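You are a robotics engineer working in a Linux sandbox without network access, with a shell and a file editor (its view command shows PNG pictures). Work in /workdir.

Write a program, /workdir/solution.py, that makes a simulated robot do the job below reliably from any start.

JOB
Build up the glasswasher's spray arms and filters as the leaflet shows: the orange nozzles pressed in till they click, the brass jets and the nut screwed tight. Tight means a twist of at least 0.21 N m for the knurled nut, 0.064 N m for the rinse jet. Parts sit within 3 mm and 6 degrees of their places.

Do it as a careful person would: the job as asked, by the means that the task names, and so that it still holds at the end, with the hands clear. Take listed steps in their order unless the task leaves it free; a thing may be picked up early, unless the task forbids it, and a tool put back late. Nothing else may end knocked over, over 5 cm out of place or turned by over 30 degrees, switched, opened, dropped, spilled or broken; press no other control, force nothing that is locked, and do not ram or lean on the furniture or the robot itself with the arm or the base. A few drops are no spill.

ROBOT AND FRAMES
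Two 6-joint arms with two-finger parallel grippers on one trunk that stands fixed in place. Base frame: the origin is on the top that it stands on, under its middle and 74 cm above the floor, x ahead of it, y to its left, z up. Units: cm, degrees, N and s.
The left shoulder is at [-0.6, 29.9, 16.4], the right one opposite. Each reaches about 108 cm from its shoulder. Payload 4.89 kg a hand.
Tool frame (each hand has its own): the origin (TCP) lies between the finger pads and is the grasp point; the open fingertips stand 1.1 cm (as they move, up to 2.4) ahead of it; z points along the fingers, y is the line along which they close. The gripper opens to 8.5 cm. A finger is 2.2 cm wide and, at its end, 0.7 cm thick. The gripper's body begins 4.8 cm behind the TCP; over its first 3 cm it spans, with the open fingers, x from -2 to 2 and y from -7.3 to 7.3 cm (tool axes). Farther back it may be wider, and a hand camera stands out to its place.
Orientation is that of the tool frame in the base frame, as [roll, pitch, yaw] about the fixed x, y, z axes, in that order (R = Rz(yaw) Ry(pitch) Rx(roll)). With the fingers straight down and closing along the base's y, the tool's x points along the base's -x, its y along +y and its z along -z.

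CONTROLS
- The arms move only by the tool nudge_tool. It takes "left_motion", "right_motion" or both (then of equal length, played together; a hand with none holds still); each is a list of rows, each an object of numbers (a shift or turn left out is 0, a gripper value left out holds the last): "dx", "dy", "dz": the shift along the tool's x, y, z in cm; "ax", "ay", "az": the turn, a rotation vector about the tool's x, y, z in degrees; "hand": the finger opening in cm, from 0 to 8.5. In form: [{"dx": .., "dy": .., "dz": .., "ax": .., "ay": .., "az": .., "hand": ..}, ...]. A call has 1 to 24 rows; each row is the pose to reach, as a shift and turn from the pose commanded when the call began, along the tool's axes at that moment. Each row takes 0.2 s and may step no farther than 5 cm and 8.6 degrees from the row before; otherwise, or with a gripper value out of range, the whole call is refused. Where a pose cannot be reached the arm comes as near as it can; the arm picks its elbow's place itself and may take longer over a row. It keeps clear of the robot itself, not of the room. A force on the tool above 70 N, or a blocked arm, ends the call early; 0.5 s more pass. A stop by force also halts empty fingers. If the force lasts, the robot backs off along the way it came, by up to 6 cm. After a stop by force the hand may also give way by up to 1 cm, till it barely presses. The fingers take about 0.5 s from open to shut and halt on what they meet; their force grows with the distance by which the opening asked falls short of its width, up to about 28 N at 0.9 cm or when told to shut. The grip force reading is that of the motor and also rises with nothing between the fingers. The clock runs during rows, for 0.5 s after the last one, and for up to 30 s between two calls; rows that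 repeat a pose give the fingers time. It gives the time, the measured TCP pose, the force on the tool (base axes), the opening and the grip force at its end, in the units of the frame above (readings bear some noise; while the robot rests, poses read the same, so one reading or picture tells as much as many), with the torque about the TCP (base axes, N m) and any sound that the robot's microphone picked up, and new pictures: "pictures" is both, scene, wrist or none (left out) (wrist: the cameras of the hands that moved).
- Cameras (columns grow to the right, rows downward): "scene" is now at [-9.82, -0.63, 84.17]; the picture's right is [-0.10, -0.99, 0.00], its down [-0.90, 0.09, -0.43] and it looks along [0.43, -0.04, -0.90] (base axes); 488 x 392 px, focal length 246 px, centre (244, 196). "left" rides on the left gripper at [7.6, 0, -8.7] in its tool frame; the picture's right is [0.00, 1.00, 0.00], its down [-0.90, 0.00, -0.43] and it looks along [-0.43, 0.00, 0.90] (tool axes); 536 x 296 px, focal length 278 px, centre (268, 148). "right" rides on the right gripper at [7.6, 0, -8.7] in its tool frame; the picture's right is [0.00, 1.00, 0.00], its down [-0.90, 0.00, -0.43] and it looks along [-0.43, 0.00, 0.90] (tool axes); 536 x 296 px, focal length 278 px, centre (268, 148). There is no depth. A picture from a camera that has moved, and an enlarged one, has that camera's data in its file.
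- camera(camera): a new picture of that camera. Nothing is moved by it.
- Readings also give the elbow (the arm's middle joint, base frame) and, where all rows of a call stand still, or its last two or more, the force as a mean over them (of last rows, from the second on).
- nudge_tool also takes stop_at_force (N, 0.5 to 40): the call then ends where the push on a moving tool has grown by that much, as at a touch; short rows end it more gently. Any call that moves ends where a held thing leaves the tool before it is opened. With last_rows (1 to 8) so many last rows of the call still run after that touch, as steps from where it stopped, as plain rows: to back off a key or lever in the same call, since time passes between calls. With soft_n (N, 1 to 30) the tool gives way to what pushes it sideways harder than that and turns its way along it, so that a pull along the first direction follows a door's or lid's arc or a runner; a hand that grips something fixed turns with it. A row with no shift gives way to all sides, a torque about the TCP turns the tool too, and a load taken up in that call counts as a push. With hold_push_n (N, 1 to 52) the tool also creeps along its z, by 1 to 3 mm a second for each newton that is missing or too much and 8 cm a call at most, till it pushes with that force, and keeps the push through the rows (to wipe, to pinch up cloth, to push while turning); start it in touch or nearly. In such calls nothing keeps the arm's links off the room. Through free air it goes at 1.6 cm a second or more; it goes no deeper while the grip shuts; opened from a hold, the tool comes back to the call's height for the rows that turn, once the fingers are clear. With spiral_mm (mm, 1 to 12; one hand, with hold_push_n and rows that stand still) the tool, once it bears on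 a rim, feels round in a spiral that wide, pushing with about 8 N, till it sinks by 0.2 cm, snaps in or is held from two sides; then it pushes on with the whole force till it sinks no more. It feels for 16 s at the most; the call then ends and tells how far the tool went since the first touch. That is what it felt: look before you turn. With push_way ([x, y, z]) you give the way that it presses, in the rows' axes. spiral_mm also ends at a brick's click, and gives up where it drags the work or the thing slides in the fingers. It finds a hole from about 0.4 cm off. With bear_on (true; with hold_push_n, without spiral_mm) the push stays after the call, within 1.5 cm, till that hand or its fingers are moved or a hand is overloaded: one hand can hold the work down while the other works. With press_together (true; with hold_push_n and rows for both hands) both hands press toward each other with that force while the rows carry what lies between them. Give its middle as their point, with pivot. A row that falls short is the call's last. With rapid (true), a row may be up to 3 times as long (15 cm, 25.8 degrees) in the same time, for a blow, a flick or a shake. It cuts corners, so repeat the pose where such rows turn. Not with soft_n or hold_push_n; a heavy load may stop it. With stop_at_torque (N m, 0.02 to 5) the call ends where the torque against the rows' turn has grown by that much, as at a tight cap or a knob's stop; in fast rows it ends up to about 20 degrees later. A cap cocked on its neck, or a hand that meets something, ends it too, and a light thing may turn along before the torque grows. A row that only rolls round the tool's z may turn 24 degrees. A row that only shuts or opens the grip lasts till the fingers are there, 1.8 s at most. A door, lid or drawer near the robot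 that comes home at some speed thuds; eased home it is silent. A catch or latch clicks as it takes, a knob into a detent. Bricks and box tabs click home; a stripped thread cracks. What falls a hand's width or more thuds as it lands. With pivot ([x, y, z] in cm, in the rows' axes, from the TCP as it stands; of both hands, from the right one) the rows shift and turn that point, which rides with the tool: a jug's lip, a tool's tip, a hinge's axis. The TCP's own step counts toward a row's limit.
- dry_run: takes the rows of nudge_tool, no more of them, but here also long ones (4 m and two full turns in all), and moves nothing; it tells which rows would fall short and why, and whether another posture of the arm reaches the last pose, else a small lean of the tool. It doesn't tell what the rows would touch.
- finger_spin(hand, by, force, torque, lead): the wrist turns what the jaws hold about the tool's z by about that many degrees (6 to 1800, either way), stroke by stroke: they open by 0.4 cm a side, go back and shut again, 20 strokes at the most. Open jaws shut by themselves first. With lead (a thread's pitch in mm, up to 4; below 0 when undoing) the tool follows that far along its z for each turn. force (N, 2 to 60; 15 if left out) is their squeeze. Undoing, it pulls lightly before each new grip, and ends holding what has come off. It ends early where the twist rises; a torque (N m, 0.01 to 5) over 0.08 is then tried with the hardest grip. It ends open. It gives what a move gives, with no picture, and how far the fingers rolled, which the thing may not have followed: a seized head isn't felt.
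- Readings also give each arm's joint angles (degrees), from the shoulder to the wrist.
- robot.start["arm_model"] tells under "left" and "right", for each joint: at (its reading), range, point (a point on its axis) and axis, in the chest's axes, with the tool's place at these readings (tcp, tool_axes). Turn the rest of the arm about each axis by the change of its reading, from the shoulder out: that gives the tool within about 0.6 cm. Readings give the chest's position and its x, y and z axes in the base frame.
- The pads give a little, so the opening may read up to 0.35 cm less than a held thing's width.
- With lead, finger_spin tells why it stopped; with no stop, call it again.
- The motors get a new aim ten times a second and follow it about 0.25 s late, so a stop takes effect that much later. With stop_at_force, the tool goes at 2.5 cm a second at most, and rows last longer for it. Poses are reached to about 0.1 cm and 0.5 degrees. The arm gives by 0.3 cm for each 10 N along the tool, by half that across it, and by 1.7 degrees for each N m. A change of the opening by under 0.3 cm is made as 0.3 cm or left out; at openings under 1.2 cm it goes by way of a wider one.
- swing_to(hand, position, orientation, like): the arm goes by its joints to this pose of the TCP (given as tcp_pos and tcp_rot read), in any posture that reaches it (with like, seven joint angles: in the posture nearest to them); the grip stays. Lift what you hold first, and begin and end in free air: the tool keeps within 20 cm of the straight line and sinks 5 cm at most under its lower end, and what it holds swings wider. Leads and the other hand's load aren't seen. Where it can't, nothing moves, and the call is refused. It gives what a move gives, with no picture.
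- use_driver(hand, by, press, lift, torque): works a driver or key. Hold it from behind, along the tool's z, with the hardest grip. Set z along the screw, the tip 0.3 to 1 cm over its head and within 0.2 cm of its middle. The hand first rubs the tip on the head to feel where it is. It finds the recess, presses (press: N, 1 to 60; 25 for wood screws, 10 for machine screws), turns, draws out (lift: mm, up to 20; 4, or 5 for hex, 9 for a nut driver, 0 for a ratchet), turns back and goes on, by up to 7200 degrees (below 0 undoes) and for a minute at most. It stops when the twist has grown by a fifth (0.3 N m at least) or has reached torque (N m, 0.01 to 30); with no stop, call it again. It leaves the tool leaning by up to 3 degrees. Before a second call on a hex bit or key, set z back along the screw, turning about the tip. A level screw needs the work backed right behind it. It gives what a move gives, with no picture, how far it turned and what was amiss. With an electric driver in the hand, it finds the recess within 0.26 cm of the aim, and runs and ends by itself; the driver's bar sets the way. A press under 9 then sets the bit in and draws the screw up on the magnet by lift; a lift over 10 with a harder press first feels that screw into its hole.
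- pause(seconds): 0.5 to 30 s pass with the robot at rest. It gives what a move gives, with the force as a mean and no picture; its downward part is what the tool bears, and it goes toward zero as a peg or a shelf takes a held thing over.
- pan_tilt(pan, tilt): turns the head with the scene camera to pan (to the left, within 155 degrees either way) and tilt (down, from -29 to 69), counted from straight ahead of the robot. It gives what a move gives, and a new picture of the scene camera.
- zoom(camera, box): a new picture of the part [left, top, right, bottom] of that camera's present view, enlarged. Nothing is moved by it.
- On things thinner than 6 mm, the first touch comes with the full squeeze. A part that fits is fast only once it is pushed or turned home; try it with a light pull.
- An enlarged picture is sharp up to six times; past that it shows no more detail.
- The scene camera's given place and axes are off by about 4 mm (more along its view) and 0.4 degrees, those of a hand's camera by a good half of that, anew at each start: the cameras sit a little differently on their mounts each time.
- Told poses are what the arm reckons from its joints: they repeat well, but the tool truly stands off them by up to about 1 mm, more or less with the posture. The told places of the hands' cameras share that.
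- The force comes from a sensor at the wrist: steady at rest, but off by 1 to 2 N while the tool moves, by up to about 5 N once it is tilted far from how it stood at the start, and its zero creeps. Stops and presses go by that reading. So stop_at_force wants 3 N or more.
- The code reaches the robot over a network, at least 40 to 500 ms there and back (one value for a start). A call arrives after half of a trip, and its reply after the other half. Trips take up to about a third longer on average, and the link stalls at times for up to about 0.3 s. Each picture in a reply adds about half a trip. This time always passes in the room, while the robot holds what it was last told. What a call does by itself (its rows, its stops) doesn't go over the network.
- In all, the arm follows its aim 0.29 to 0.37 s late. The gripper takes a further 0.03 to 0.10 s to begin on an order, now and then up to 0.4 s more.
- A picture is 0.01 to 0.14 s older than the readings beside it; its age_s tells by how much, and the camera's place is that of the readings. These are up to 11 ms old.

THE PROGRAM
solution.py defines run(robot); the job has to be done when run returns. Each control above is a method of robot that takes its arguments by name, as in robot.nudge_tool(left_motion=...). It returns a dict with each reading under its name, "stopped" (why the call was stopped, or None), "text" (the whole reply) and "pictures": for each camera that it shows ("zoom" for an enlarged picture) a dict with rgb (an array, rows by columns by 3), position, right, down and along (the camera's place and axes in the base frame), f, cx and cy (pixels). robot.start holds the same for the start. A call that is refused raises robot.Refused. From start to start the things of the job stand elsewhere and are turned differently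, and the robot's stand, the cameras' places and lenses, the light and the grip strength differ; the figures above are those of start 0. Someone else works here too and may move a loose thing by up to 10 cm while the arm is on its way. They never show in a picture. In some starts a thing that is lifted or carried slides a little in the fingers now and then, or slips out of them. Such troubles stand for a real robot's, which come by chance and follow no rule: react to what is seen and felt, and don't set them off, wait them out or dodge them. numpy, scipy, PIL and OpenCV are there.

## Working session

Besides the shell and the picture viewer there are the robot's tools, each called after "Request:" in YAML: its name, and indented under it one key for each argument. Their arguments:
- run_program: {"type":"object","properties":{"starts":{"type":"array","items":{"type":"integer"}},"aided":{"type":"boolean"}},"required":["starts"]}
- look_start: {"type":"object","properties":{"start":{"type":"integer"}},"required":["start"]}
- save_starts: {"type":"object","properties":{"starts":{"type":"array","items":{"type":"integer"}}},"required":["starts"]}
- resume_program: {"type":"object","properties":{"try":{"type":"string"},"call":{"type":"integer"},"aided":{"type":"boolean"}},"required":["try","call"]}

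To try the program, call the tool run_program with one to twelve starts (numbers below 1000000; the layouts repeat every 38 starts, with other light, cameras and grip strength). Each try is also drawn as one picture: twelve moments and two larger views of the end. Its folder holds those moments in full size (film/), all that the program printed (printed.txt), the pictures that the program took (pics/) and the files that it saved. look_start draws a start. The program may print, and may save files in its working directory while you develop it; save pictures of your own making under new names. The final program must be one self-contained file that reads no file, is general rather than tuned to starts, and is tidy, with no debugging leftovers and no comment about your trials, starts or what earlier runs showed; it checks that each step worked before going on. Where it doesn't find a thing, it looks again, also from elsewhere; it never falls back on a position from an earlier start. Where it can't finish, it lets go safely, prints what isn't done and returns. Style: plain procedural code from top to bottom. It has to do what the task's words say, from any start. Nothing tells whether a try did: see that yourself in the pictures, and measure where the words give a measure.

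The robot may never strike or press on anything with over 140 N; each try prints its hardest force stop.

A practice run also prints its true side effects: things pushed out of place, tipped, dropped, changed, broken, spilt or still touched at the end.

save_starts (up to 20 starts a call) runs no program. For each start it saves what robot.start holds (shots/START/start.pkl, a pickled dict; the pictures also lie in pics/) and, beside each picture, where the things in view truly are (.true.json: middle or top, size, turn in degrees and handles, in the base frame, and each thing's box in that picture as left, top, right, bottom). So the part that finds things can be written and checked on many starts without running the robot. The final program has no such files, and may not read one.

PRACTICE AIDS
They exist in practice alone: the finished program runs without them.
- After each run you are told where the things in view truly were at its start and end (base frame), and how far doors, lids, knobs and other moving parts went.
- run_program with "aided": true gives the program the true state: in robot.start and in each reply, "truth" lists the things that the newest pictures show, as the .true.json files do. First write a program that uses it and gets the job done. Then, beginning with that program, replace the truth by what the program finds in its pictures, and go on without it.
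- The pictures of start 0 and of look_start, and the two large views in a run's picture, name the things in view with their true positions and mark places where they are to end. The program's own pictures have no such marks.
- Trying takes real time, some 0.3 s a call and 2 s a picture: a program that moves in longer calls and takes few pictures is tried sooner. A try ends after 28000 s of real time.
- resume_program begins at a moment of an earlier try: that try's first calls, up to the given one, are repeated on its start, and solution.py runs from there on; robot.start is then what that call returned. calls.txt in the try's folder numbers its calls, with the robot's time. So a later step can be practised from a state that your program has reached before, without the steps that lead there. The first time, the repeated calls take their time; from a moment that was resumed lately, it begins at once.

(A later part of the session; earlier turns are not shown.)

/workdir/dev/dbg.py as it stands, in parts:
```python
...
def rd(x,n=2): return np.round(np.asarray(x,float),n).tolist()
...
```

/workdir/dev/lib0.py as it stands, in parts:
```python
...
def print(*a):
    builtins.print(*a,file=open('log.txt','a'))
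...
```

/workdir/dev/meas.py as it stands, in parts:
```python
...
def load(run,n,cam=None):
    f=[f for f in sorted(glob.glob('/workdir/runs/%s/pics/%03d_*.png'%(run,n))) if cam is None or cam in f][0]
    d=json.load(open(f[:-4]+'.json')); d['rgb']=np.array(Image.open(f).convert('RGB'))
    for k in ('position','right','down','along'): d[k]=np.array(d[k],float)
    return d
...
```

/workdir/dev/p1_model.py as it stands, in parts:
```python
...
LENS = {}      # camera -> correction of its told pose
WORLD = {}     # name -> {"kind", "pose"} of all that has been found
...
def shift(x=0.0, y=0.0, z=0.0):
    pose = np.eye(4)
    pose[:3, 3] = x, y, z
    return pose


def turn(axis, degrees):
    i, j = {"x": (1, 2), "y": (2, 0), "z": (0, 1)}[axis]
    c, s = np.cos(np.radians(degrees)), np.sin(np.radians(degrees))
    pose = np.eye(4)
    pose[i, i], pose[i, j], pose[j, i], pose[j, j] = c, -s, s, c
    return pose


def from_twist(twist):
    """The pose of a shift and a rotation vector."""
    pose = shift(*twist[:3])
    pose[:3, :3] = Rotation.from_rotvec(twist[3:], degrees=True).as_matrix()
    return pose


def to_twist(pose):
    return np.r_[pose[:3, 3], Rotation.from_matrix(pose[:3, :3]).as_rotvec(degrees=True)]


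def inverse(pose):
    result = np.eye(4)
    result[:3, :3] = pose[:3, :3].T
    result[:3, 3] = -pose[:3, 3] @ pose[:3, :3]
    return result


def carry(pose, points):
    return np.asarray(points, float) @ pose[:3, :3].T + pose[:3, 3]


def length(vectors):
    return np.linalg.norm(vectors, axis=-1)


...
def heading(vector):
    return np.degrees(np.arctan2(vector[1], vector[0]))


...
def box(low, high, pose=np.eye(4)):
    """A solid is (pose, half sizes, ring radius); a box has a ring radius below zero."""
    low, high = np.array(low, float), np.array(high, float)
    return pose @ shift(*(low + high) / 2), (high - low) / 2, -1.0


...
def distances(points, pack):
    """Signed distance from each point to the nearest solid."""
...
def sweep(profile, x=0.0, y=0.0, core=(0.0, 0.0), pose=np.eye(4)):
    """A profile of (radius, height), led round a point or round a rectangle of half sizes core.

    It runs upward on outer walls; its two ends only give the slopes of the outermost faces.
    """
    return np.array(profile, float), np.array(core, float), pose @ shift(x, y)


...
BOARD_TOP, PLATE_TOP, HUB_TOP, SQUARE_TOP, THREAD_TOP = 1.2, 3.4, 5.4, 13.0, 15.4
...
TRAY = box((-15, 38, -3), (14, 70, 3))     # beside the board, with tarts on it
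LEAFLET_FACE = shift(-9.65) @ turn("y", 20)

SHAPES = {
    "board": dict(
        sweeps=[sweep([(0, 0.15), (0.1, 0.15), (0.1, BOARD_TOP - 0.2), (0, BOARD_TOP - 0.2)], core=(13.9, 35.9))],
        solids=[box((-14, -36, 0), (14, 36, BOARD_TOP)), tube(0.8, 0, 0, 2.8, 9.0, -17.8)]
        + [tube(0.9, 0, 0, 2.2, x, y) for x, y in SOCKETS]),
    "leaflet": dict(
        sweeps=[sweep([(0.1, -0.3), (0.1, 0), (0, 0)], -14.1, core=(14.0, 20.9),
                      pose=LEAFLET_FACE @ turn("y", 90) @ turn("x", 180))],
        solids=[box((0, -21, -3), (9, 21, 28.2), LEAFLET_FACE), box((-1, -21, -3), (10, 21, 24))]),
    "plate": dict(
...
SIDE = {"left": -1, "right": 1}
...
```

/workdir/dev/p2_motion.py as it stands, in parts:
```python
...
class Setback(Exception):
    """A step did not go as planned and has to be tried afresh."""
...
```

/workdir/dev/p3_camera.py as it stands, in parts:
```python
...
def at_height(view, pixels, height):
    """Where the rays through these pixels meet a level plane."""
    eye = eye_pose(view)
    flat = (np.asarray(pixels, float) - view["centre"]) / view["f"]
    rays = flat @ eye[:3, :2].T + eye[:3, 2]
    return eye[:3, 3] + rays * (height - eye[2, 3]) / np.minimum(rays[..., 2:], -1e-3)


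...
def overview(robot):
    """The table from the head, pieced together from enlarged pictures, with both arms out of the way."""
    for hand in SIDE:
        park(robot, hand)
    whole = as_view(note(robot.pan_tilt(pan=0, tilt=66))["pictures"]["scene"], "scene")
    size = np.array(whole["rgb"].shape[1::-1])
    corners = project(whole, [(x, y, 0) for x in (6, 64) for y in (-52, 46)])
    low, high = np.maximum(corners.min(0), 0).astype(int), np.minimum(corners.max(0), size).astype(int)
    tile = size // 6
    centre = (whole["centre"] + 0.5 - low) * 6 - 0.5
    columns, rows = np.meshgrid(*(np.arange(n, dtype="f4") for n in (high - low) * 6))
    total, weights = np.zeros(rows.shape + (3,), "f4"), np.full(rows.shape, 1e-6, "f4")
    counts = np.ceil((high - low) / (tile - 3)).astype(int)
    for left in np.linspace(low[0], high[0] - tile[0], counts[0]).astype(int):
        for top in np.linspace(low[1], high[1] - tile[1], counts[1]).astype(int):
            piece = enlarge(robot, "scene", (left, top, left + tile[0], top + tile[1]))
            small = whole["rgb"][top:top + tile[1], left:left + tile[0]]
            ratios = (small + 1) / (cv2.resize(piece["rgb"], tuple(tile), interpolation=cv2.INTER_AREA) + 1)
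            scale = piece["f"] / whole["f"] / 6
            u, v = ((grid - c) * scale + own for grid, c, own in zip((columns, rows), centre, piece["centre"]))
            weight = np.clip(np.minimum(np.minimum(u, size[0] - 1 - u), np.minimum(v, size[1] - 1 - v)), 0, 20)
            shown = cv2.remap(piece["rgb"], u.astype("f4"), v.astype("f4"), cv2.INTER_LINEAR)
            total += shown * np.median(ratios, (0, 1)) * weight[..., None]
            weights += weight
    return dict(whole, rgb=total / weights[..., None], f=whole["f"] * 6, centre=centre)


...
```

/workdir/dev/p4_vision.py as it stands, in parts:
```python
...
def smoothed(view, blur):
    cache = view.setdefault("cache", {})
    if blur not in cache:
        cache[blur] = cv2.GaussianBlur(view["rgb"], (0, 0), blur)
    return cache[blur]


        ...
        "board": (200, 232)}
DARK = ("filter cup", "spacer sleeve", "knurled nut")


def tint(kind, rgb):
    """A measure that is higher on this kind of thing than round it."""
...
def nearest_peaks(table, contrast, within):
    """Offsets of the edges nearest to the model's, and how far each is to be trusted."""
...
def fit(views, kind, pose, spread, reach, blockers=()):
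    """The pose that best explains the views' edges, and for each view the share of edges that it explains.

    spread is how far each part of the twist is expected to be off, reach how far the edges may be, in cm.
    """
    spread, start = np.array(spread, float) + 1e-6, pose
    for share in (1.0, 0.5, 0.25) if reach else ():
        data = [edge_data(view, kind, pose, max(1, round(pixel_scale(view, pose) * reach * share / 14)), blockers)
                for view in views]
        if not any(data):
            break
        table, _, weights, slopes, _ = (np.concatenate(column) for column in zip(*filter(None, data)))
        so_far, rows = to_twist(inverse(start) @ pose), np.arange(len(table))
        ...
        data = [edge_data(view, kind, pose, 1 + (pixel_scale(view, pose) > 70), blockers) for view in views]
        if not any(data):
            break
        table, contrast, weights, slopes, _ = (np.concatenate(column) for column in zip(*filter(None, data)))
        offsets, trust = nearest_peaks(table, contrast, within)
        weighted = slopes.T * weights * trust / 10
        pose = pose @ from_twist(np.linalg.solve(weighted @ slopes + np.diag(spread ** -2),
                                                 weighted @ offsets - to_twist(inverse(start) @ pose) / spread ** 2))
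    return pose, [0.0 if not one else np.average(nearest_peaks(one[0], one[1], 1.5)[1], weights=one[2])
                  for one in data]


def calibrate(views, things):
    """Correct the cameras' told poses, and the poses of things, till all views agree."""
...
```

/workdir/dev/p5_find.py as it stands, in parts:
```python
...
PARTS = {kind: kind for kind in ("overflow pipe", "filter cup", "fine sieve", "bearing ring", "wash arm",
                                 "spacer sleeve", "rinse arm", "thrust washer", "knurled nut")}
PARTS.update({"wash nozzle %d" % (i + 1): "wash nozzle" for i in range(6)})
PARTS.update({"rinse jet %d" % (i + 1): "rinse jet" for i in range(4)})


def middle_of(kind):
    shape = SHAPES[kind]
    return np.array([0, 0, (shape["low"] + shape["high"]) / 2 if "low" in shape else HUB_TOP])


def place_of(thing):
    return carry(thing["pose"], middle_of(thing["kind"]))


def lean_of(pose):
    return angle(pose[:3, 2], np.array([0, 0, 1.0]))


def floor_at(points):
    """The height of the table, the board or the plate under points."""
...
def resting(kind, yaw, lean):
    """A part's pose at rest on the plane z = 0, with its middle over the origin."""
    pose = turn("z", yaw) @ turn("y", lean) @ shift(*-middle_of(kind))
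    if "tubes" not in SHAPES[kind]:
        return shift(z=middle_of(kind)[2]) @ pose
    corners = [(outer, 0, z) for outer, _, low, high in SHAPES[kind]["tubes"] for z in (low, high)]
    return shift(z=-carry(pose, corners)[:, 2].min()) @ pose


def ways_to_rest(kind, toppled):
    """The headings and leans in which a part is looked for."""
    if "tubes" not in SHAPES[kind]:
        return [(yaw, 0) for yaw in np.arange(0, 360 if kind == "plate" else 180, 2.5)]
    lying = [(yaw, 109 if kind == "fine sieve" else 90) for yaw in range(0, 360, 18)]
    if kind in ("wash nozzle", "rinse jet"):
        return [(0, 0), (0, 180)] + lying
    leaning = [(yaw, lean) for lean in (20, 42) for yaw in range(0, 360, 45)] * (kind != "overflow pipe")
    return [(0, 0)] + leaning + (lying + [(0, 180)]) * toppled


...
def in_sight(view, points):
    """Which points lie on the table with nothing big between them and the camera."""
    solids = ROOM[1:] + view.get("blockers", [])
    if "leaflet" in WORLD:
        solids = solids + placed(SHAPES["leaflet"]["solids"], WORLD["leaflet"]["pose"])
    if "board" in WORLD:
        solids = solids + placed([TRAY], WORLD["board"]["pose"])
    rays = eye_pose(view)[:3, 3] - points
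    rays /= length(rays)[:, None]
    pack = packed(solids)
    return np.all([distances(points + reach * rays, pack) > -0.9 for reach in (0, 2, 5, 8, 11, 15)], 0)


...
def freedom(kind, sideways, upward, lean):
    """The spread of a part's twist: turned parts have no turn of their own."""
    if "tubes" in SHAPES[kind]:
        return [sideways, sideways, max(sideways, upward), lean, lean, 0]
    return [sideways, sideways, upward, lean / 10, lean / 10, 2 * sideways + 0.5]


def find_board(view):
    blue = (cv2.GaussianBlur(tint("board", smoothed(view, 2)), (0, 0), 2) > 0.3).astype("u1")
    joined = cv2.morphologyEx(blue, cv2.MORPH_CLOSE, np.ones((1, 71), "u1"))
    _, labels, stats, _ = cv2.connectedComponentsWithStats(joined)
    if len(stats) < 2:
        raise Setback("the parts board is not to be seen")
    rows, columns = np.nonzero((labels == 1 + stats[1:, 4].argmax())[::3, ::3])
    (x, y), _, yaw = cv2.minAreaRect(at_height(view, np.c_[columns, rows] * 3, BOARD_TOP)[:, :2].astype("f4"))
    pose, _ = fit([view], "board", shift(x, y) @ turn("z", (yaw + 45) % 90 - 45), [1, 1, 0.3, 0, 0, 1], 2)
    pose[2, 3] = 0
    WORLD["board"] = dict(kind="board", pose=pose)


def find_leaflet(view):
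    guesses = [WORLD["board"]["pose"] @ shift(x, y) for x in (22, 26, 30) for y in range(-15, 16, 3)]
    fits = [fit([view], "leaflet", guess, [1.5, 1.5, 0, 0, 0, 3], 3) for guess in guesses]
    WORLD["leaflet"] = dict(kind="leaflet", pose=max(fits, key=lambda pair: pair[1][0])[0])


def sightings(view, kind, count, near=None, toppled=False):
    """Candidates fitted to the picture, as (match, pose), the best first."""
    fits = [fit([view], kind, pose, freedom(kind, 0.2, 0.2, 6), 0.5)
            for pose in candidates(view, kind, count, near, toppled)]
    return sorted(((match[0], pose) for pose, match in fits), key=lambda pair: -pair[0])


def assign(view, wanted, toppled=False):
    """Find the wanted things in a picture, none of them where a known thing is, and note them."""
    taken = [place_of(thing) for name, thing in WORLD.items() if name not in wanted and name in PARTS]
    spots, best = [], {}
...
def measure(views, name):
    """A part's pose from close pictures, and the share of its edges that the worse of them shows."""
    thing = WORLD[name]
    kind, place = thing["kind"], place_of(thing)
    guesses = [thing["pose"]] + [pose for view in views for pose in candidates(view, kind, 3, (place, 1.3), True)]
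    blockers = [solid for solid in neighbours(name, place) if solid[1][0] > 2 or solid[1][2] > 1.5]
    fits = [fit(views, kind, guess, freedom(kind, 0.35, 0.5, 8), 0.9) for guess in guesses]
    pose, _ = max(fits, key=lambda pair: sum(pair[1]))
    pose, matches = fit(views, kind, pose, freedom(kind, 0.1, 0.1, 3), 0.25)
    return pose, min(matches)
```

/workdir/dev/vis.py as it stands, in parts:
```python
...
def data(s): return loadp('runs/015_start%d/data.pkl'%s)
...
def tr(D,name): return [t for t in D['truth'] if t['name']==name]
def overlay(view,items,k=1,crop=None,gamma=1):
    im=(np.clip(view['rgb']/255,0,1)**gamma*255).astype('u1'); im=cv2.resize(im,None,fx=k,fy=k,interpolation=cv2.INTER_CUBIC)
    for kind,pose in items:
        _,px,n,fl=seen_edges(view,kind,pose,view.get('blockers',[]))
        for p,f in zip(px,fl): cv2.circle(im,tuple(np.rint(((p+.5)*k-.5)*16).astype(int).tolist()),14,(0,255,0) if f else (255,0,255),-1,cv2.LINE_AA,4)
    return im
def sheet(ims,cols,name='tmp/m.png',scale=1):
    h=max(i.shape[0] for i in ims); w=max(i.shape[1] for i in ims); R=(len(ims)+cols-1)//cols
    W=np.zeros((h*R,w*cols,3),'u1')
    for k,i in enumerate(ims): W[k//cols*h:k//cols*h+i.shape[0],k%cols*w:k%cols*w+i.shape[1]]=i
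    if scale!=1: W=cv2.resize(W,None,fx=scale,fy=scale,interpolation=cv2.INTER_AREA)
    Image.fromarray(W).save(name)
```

```bash
cd /workdir; head -12 runs/015_start0/calls.txt | cut -c1-200; tail -3 runs/015_start0/calls.txt | cut -c1-200; cat runs/015_start0/printed.txt | head -20 | cut -c1-300; for s in 0 3 5 6 7 8 11 13 16 17; do python3 - <<E
import json,glob
for f in glob.glob('shots/$s/pics/*scene*.true.json'):
    T=json.load(open(f)); T=T if isinstance(T,list) else T.get('things',T)
    print($s,[(t['name'][:6],t['centre'][:2],t['yaw']) for t in T if t['name'] in('sump plate','spray arm leaflet','blue parts board','baking tray')])
E
done
```

```text
1 1.6 s nudge_tool
2 3.8 s nudge_tool
3 8.2 s nudge_tool
4 12.9 s nudge_tool
5 14.4 s pan_tilt
6 14.8 s zoom
7 15.6 s zoom
8 16.1 s zoom
9 16.8 s zoom
10 17.3 s zoom
11 17.8 s zoom
12 18.5 s zoom
129 290.4 s zoom
130 294.7 s nudge_tool
131 295.0 s zoom
0 [('sump p', [30.9, 2.5], -90.0), ('spray ', [56.4, 1.0], -90.0), ('blue p', [30.5, 1.0], -90.0)]
3 [('sump p', [33.3, 1.0], -90.0), ('spray ', [56.4, 1.0], -90.0), ('blue p', [30.5, 1.0], -90.0)]
5 [('sump p', [33.3, 1.0], -90.0), ('spray ', [56.1, 2.7], -91.0), ('blue p', [30.5, 1.0], -90.0)]
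6 [('sump p', [33.3, 6.0], -90.0), ('spray ', [56.4, 6.0], -90.0), ('blue p', [30.5, 6.0], -90.0)]
7 [('sump p', [33.3, -4.0], -90.0), ('spray ', [56.4, -1.4], -89.0), ('blue p', [30.5, -4.0], -90.0)]
8 [('sump p', [33.3, 1.0], -90.0), ('spray ', [56.2, 1.2], -91.0), ('blue p', [30.5, 1.0], -90.0)]
11 [('sump p', [33.3, 1.0], -90.0), ('spray ', [56.3, 4.1], -89.0), ('blue p', [30.5, 1.0], -90.0)]
13 [('sump p', [33.3, 1.0], -90.0), ('spray ', [56.2, 6.9], -89.0), ('blue p', [30.5, 1.0], -90.0)]
16 [('sump p', [33.3, 1.0], -90.0), ('spray ', [56.3, 0.2], -90.0), ('blue p', [30.5, 1.0], -90.0)]
17 [('sump p', [33.3, 6.0], -90.0), ('spray ', [56.4, 6.0], -90.0), ('blue p', [30.5, 6.0], -90.0)]
```

```bash
cd /workdir; ls runs/015_start0/pics | head -5; cat runs/015_start0/pics/*scene.json | head -30 | tr -d '\n ' | cut -c1-600; echo; cat > tmp/c.py <<'E'
exec(open('/workdir/dev/vis.py').read())
ims=[]
for s in [0,5,7,13,16,17]:
    f=sorted(glob.glob('runs/015_start%d/pics/*scene.png'%s))[-1]
    j=json.load(open(f[:-4]+'.json')); 
    D=data(s); rgb=np.array(Image.open(f).convert('RGB'),'f4')
    sc=D['scene']; v=dict(rgb=rgb,told=sc['told'],camera='scene',f=sc['f']/6,centre=np.array([243.5,195.5]))
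    t=tr(D,'spray arm leaflet')[0]; p=shift(*t['centre'][:2])@turn('z',t['yaw']+90)
    ims.append(overlay(v,[('leaflet',p)],3)[150:650,400:1100])
sheet(ims,3,scale=.8)
E
python3 tmp/c.py
```

```text
000_left.json
000_left.png
000_right.json
000_right.png
000_scene.json
{"position":[-9.82,-0.63,84.17],"right":[-0.1001,-0.995,0.0],"down":[-0.8961,0.0901,-0.4346],"along":[0.4324,-0.0435,-0.9006],"f":245.9,"cx":244.0,"cy":196.0,"age_s":0.024}{"position":[-10.01,0.0,83.98],"right":[0.0001,-1.0,0.0],"down":[-0.9139,-0.0001,-0.4059],"along":[0.4059,0.0001,-0.9139],"f":245.9,"cx":244.0,"cy":196.0,"age_s":0.031}
```

View /workdir/tmp/m.png

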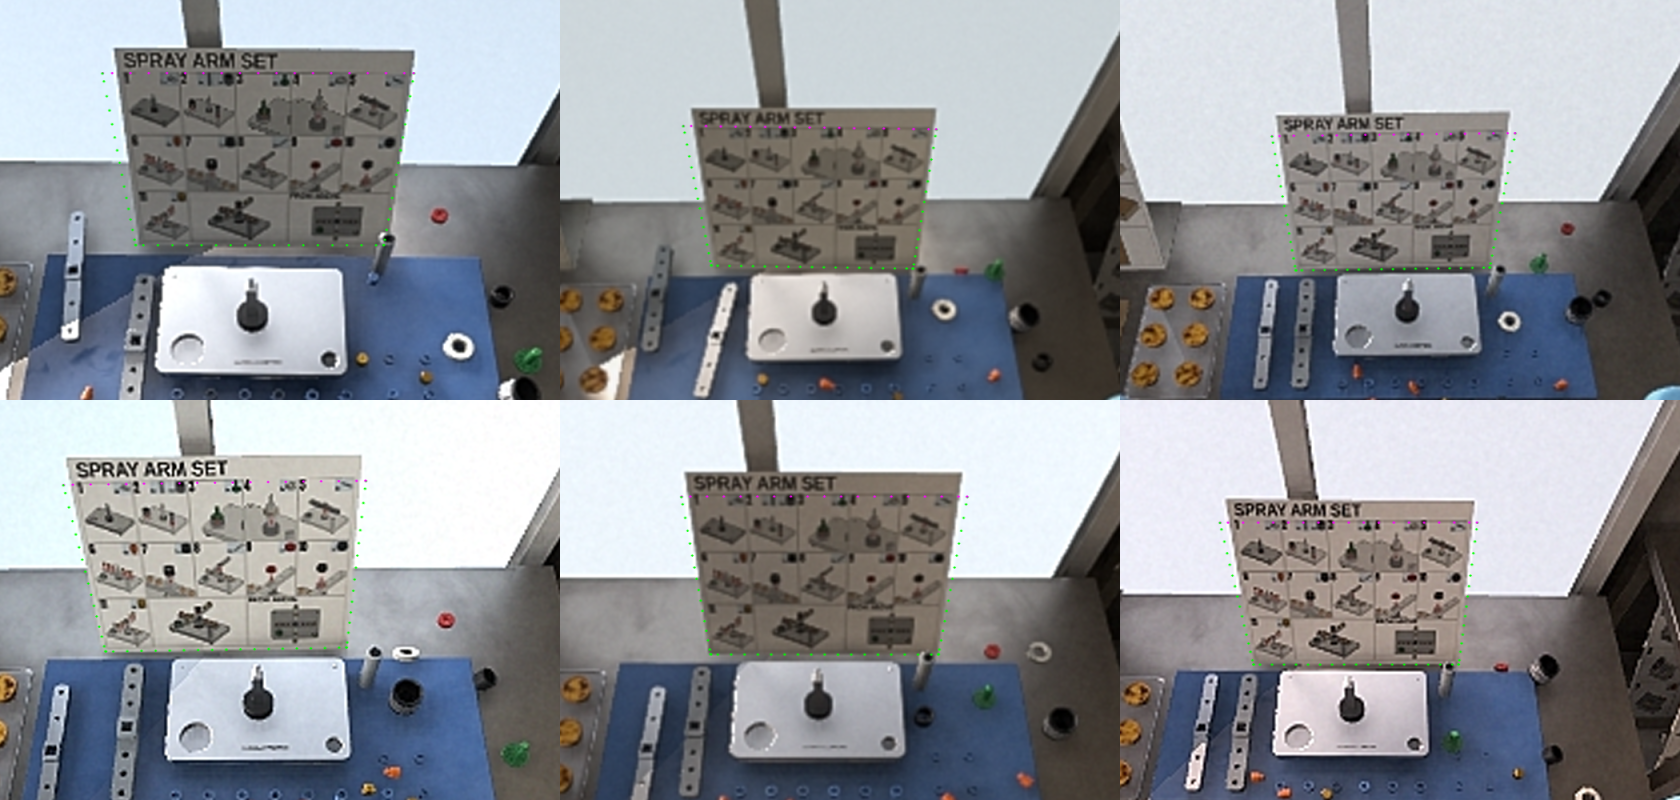

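```bash
cd /workdir; python3 - <<'E'
import re
p=open('dev/p1_model.py').read()
p=p.replace('LEAFLET_FACE = shift(-9.65) @ turn("y", 20)','LEAFLET_FACE = shift(-9.65) @ turn("y", 27)')
p=p.replace('''sweeps=[sweep([(0.1, -0.3), (0.1, 0), (0, 0)], -14.1, core=(14.0, 20.9),''','''sweeps=[sweep([(0.1, -0.3), (0.1, 0), (0, 0)], -14.85, core=(14.75, 20.9),''')
p=p.replace('solids=[box((0, -21, -3), (9, 21, 28.2), LEAFLET_FACE), box((-1, -21, -3), (10, 21, 24))]),','solids=[box((0, -21, -3), (9, 21, 29.7), LEAFLET_FACE), box((3, -21, -3), (10, 21, 24))]),')
open('dev/p1_model.py','w').write(p)
E
cat >> dev/vis.py <<'E'
def whole_of(s,sc):
    f=sorted(glob.glob('runs/015_start%d/pics/*scene.png'%s))[-1]
    return dict(rgb=np.array(Image.open(f).convert('RGB'),'f4'),told=sc['told'],camera='scene',f=sc['f']/6,centre=np.array([243.5,195.5]))
E
python3 tmp/c.py
```

```text
(no output)
```

View /workdir/tmp/m.png

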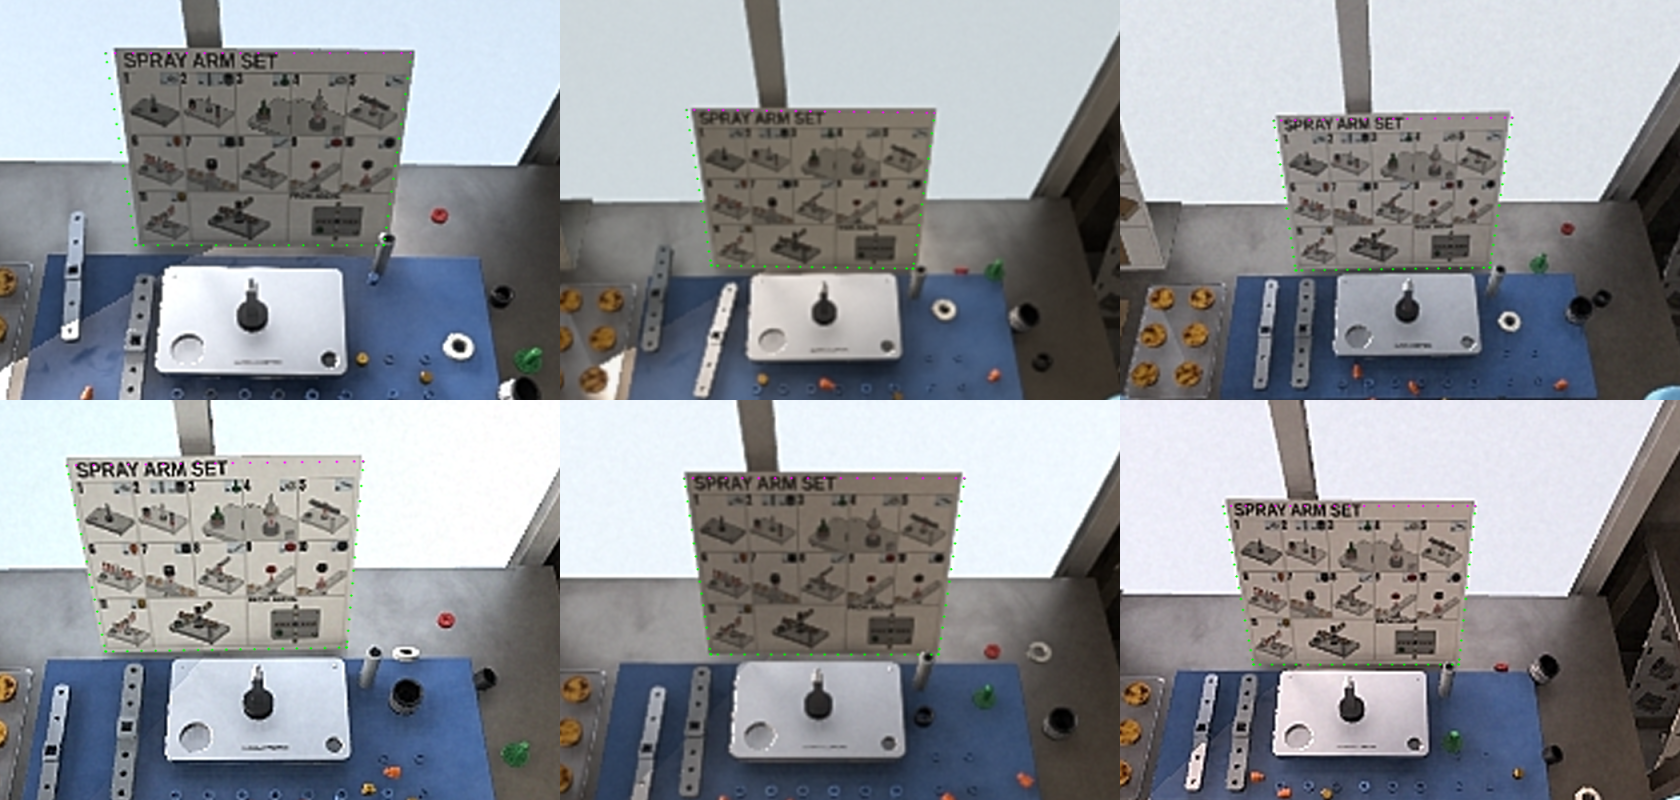

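```bash
cd /workdir; python3 - <<'E'
p=open('dev/p4_vision.py').read()
p=p.replace('DARK = ("filter cup", "spacer sleeve", "knurled nut")\n','')
p=p.replace('''    """The pose that best explains the views' edges, and for each view the share of edges that it explains.

    spread is how far each part of the twist is expected to be off, reach how far the edges may be, in cm.
''','''    """The pose that best explains the views' edges, the least share of edges found in a view, and their weight.

    spread is how far each part of the twist is expected to be off, reach how far the edges may be, in cm.
''')
p=p.replace('''    return pose, [0.0 if not one else np.average(nearest_peaks(one[0], one[1], 1.5)[1], weights=one[2])
                  for one in data]
''','''    found = [(nearest_peaks(one[0], one[1], 1.5)[1] @ one[2], one[2].sum()) if one else (0, 1) for one in data]
    return pose, min(seen / due for seen, due in found), sum(seen - 0.45 * due for seen, due in found)
''')
open('dev/p4_vision.py','w').write(p)

p=open('dev/p5_find.py').read()
p=p.replace('''    corners = [(outer, 0, z) for outer, _, low, high in SHAPES[kind]["tubes"] for z in (low, high)]
''','''    corners = [(x, 0, z) for outer, _, low, high in SHAPES[kind]["tubes"] for z in (low, high) for x in (-outer, outer)]
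''')
p=p.replace('''    return np.all([distances(points + reach * rays, pack) > -0.9 for reach in (0, 2, 5, 8, 11, 15)], 0)''',
'''    unhidden = [distances(points + reach * rays, pack) > -0.9 for reach in (0, 2, 5, 8, 11, 15)]
    return np.all(unhidden, 0) & (points[:, 1] > -50)''')
a=p.index('def find_board'); b=p.index('def sightings')
p=p[:a]+'''def find_board(view):
    rows, columns = np.nonzero(cv2.GaussianBlur(tint("board", smoothed(view, 2)), (0, 0), 2)[::3, ::3] > 0.3)
    points = at_height(view, np.c_[columns, rows] * 3, BOARD_TOP)[:, :2]
    blue = np.histogram2d(*points.T, bins=(np.arange(0, 71), np.arange(-60, 61)))[0] > 3
    covered = ndimage.uniform_filter(blue.astype(float), (28, 72), mode="constant")
    if covered.max() < 0.25:
        raise Setback("the parts board is not to be seen")
    middle = np.argwhere(covered > covered.max() - 0.005).mean(0) - (0, 60)
    (x, y), _, yaw = cv2.minAreaRect(points[(np.abs(points - middle) < (17, 39)).all(1)].astype("f4"))
    pose = fit([view], "board", shift(x, y) @ turn("z", (yaw + 45) % 90 - 45), [1, 1, 0.3, 0, 0, 1], 2)[0]
    pose[2, 3] = 0
    WORLD["board"] = dict(kind="board", pose=pose)


def find_leaflet(view):
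    guesses = [WORLD["board"]["pose"] @ shift(x, y) for x in (22, 26, 30) for y in range(-15, 16, 3)]
    fits = [fit([view], "leaflet", guess, [1.5, 1.5, 0, 0, 0, 3], 3) for guess in guesses]
    WORLD["leaflet"] = dict(kind="leaflet", pose=max(fits, key=lambda one: one[1])[0])


def find_plate(view):
    found = sightings(view, "plate", 3, (WORLD["board"]["pose"][:3, 3], 24))
    if not found or found[0][0] < 0.4:
        raise Setback("the sump plate is not to be seen")
    pose = found[0][1]
    WORLD["plate"] = dict(kind="plate", pose=shift(*pose[:2, 3], BOARD_TOP) @ turn("z", heading(pose[:3, 0])))


'''+p[b:]
p=p.replace('''    return sorted(((match[0], pose) for pose, match in fits), key=lambda pair: -pair[0])''','''    return sorted(((match, settled(kind, pose)) for pose, match, _ in fits), key=lambda pair: -pair[0])''')
p=p.replace('''def ways_to_rest(''','''def settled(kind, pose):
    """A pose made exact where the part plainly rests flat; a part that is alike at both ends points up."""
    if kind not in PARTS.values():
        return pose
    middle = carry(pose, middle_of(kind))
    if kind in TWO_SIDED and pose[2, 2] < 0:
        pose = pose @ shift(z=SHAPES[kind]["high"]) @ turn("x", 180)
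    for lean in (0, 90, 180):
        yaw = heading(pose[:3, 2] if lean == 90 else pose[:3, 0])
        flat = shift(*middle[:2], floor_at(middle)) @ resting(kind, yaw, lean)
        if abs(lean_of(pose) - lean) < 5 and length(carry(flat, middle_of(kind)) - middle) < 0.4:
            return flat
    return pose


def on_the_level(pose, sideways, yaw):
    """The spread of a twist that keeps a thing's height and lean."""
    return np.r_[sideways * np.sqrt(1.0001 - pose[2, :3] ** 2), yaw * np.abs(pose[2, :3])]


def ways_to_rest(''')
p=p.replace('''PARTS.update({"rinse jet %d" % (i + 1): "rinse jet" for i in range(4)})
''','''PARTS.update({"rinse jet %d" % (i + 1): "rinse jet" for i in range(4)})
TWO_SIDED = ("overflow pipe", "bearing ring", "spacer sleeve", "thrust washer")
''')
a=p.index('    pose, _ = max(fits, key=lambda pair: sum(pair[1]))')
p=p[:a]+'''    pose, match, _ = fit(views, kind, max(fits, key=lambda one: one[2])[0], freedom(kind, 0.1, 0.1, 3), 0.25)
    return settled(kind, pose), match
'''
open('dev/p5_find.py','w').write(p)

p=open('dev/p3_camera.py').read()
p=p.replace('''f=whole["f"] * 6, centre=centre)''','''f=whole["f"] * 6, centre=centre, whole=whole)''')
open('dev/p3_camera.py','w').write(p)
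E
cat > tmp/b.py <<'E'
exec(open('/workdir/dev/vis.py').read())
for s in map(int,sys.argv[1:]):
    D=data(s); v=D['scene']; WORLD.clear(); LENS.clear(); t0=time.time()
    find_board(v); find_leaflet(whole_of(s,v)); find_plate(v)
    P=[]
    for h in SIDE:
        V=[x for x in D['calib'] if x['camera']==h]
        th=dict(kind='plate',pose=fit(V[:5],'plate',WORLD['plate']['pose'],[.6,.6,0,0,0,1],1.5)[0])
        calibrate(V,[(th,[.5,.5,.03,.03,.03,1])]); P.append(th['pose'])
    WORLD['plate']['pose']=P[0]@from_twist(to_twist(inverse(P[0])@P[1])/2)
    calibrate([v],[(WORLD['plate'],[.01]*6),(WORLD['board'],[1,1,.03,.03,.03,1])]); find_leaflet(whole_of(s,v))
    print(s,'board',rd(to_twist(WORLD['board']['pose'])[[0,1,2,5]]),'leaf',rd(to_twist(WORLD['leaflet']['pose'])[[0,1,5]],1),tr(D,'spray arm leaflet')[0]['centre'][:2],'plate',rd(to_twist(WORLD['plate']['pose'])[[0,1,5]]),'%.0fs'%(time.time()-t0))
    assign(v,list(PARTS)); out=[]; E=[]
    for n,k in PARTS.items():
        if n not in WORLD: out.append(n+' MISSING'); continue
        c=place_of(WORLD[n]); P=[p for p in D['parts'] if p['kind']==k and length((c-p['truth']['centre'])[:2])<1.3]
        if not P: out.append('%s ?(%.0f,%.0f) %.2f'%(n,c[0],c[1],WORLD[n]['match'])); continue
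        if len(P[0]['views'])<2: continue
        t=P[0]['truth']; pose,m=measure(P[0]['views'],n); e=carry(pose,middle_of(k))-t['centre']; dl=lean_of(pose)-t['tilt']; E.append([*np.abs(e),abs(dl),m,WORLD[n]['match']])
        if m>.4: WORLD[n]['pose']=pose
        if np.abs(e).max()>.16 or abs(dl)>2.5 or m<.65: out.append('%s e%s lean %.0f/%d m%.2f'%(n,rd(e),lean_of(pose),t['tilt'],m))
    print('    med',rd(np.median(E,0)),'minmatch',rd(np.min(E,0)[4:]),'%.0fs'%(time.time()-t0),'; '.join(out))
    pickle.dump((WORLD,LENS),open('tmp/world%d.pkl'%s,'wb'))
    Image.fromarray(overlay(v,[(w['kind'],w['pose']) for w in WORLD.values()])).save('tmp/o%d.png'%s)
E
export OMP_NUM_THREADS=1 OPENBLAS_NUM_THREADS=1; (python3 tmp/b.py 0 3 5 6 7 > tmp/1.txt 2>&1 &) ; python3 tmp/b.py 8 11 13 16 17 > tmp/2.txt 2>&1; sleep 8; cat tmp/1.txt tmp/2.txt
```

```text
0 board [30.52, 1.04, -0.01, -0.02] leaf [58.3, 1.0, 0.1] [56.4, 1.0] plate [30.89, 2.53, -0.19] 4s
    med [0.02, 0.04, 0.01, 0.0, 0.9, 0.9] minmatch [0.83, 0.76] 27s rinse jet 3 ?(11,-14) 0.95
3 board [30.62, 1.06, -0.01, 0.21] leaf [58.4, 1.1, 0.3] [56.4, 1.0] plate [33.37, 1.05, 0.15] 4s
    med [0.08, 0.05, 0.01, 0.0, 0.91, 0.93] minmatch [0.53, 0.84] 27s filter cup e[0.42, 0.05, -0.55] lean 166/20 m0.53
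5 board [30.63, 1.1, -0.0, 0.31] leaf [55.4, 2.5, 2.2] [56.1, 2.7] plate [33.4, 1.07, -0.1] 3s
    med [0.06, 0.05, 0.0, 0.0, 0.91, 0.93] minmatch [0.79, 0.82] 26s filter cup e[0.05, -0.1, 0.19] lean 162/18 m0.79; wash arm e[0.08, 0.2, -0.0] lean 0/0 m0.97; rinse jet 1 ?(12,-13) 0.96
6 board [30.49, 6.08, -0.01, 0.04] leaf [57.3, 6.0, -0.0] [56.4, 6.0] plate [33.25, 6.03, -0.03] 4s
    med [0.03, 0.03, 0.01, 0.0, 0.89, 0.91] minmatch [0.42, 0.77] 28s rinse jet 4 e[-0.14, -0.12, 0.71] lean 79/0 m0.42
7 board [30.55, -4.05, -0.01, 0.24] leaf [57.4, -1.4, 1.0] [56.4, -1.4] plate [33.27, -4.0, -0.04] 4s
    med [0.05, 0.03, 0.01, 0.0, 0.9, 0.92] minmatch [0.78, 0.83] 27s rinse jet 4 ?(15,-11) 0.95
8 board [30.62, 1.04, -0.01, 0.17] leaf [57.3, 1.2, -0.1] [56.2, 1.2] plate [33.33, 1.02, 0.16] 4s
    med [0.04, 0.03, 0.01, 0.0, 0.9, 0.92] minmatch [0.37, 0.79] 28s wash nozzle 1 e[-0.12, 0.22, -0.3] lean 22/90 m0.37; rinse jet 2 e[0.19, -0.33, -0.03] lean 78/90 m0.54
11 board [30.52, 1.03, -0.01, 0.31] leaf [54.7, 4.1, 0.1] [56.3, 4.1] plate [33.27, 1.06, 0.01] 4s
    med [0.02, 0.04, 0.01, 0.0, 0.91, 0.92] minmatch [0.72, 0.82] 27s rinse jet 4 e[0.01, 0.04, -0.05] lean 0/180 m0.72
13 board [30.59, 0.99, 0.01, 0.0] leaf [57.4, 6.9, 2.1] [56.2, 6.9] plate [33.37, 0.97, -0.15] 4s
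    med [0.05, 0.05, 0.01, 0.0, 0.9, 0.92] minmatch [0.47, 0.71] 28s wash nozzle 3 e[0.17, -0.07, 0.01] lean 90/90 m0.89; wash nozzle 6 e[0.09, -0.12, 0.18] lean 99/90 m0.47; rinse jet 1 e[0.16, -0.07, -0.05] lean 0/0 m0.88; rinse jet 4 e[0.17, -0.06, -0.05] lean 0/0 m0.89
16 board [30.52, 1.07, -0.0, 0.13] leaf [57.3, 0.3, 0.1] [56.3, 0.2] plate [33.3, 1.01, 0.12] 4s
    med [0.03, 0.03, 0.0, 0.0, 0.92, 0.94] minmatch [0.08, 0.82] 27s wash nozzle 2 e[-0.06, -0.01, -0.0] lean 90/90 m0.08; rinse jet 4 e[0.29, -0.24, -0.09] lean 84/90 m0.56
17 board [30.59, 6.1, -0.01, -0.05] leaf [57.3, 5.8, 0.2] [56.4, 6.0] plate [33.35, 6.06, 0.04] 4s
    med [0.04, 0.06, 0.01, 0.0, 0.92, 0.92] minmatch [0.44, 0.85] 27s filter cup e[0.14, -0.66, -0.04] lean 34/23 m0.44
```

```bash
cd /workdir; cat > tmp/c.py <<'E'
exec(open('/workdir/dev/vis.py').read())
ims=[]
for s,n in [(3,'filter cup'),(5,'filter cup'),(17,'filter cup'),(6,'rinse jet 4'),(8,'wash nozzle 1'),(8,'rinse jet 2'),(11,'rinse jet 4'),(13,'wash nozzle 6'),(16,'rinse jet 4')]:
    D=data(s); W,L=pickle.load(open('tmp/world%d.pkl'%s,'rb')); LENS.update(L); k=PARTS[n]; c=place_of(W[n])
    P=[p for p in D['parts'] if p['kind']==k and length((c-p['truth']['centre'])[:2])<1.5][0]
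    for v in P['views']: ims.append(overlay(v,[(k,W[n]['pose'])],1,gamma=.7)[:,110:426])
sheet(ims,6)
E
python3 tmp/c.py
```

```text
(no output)
```

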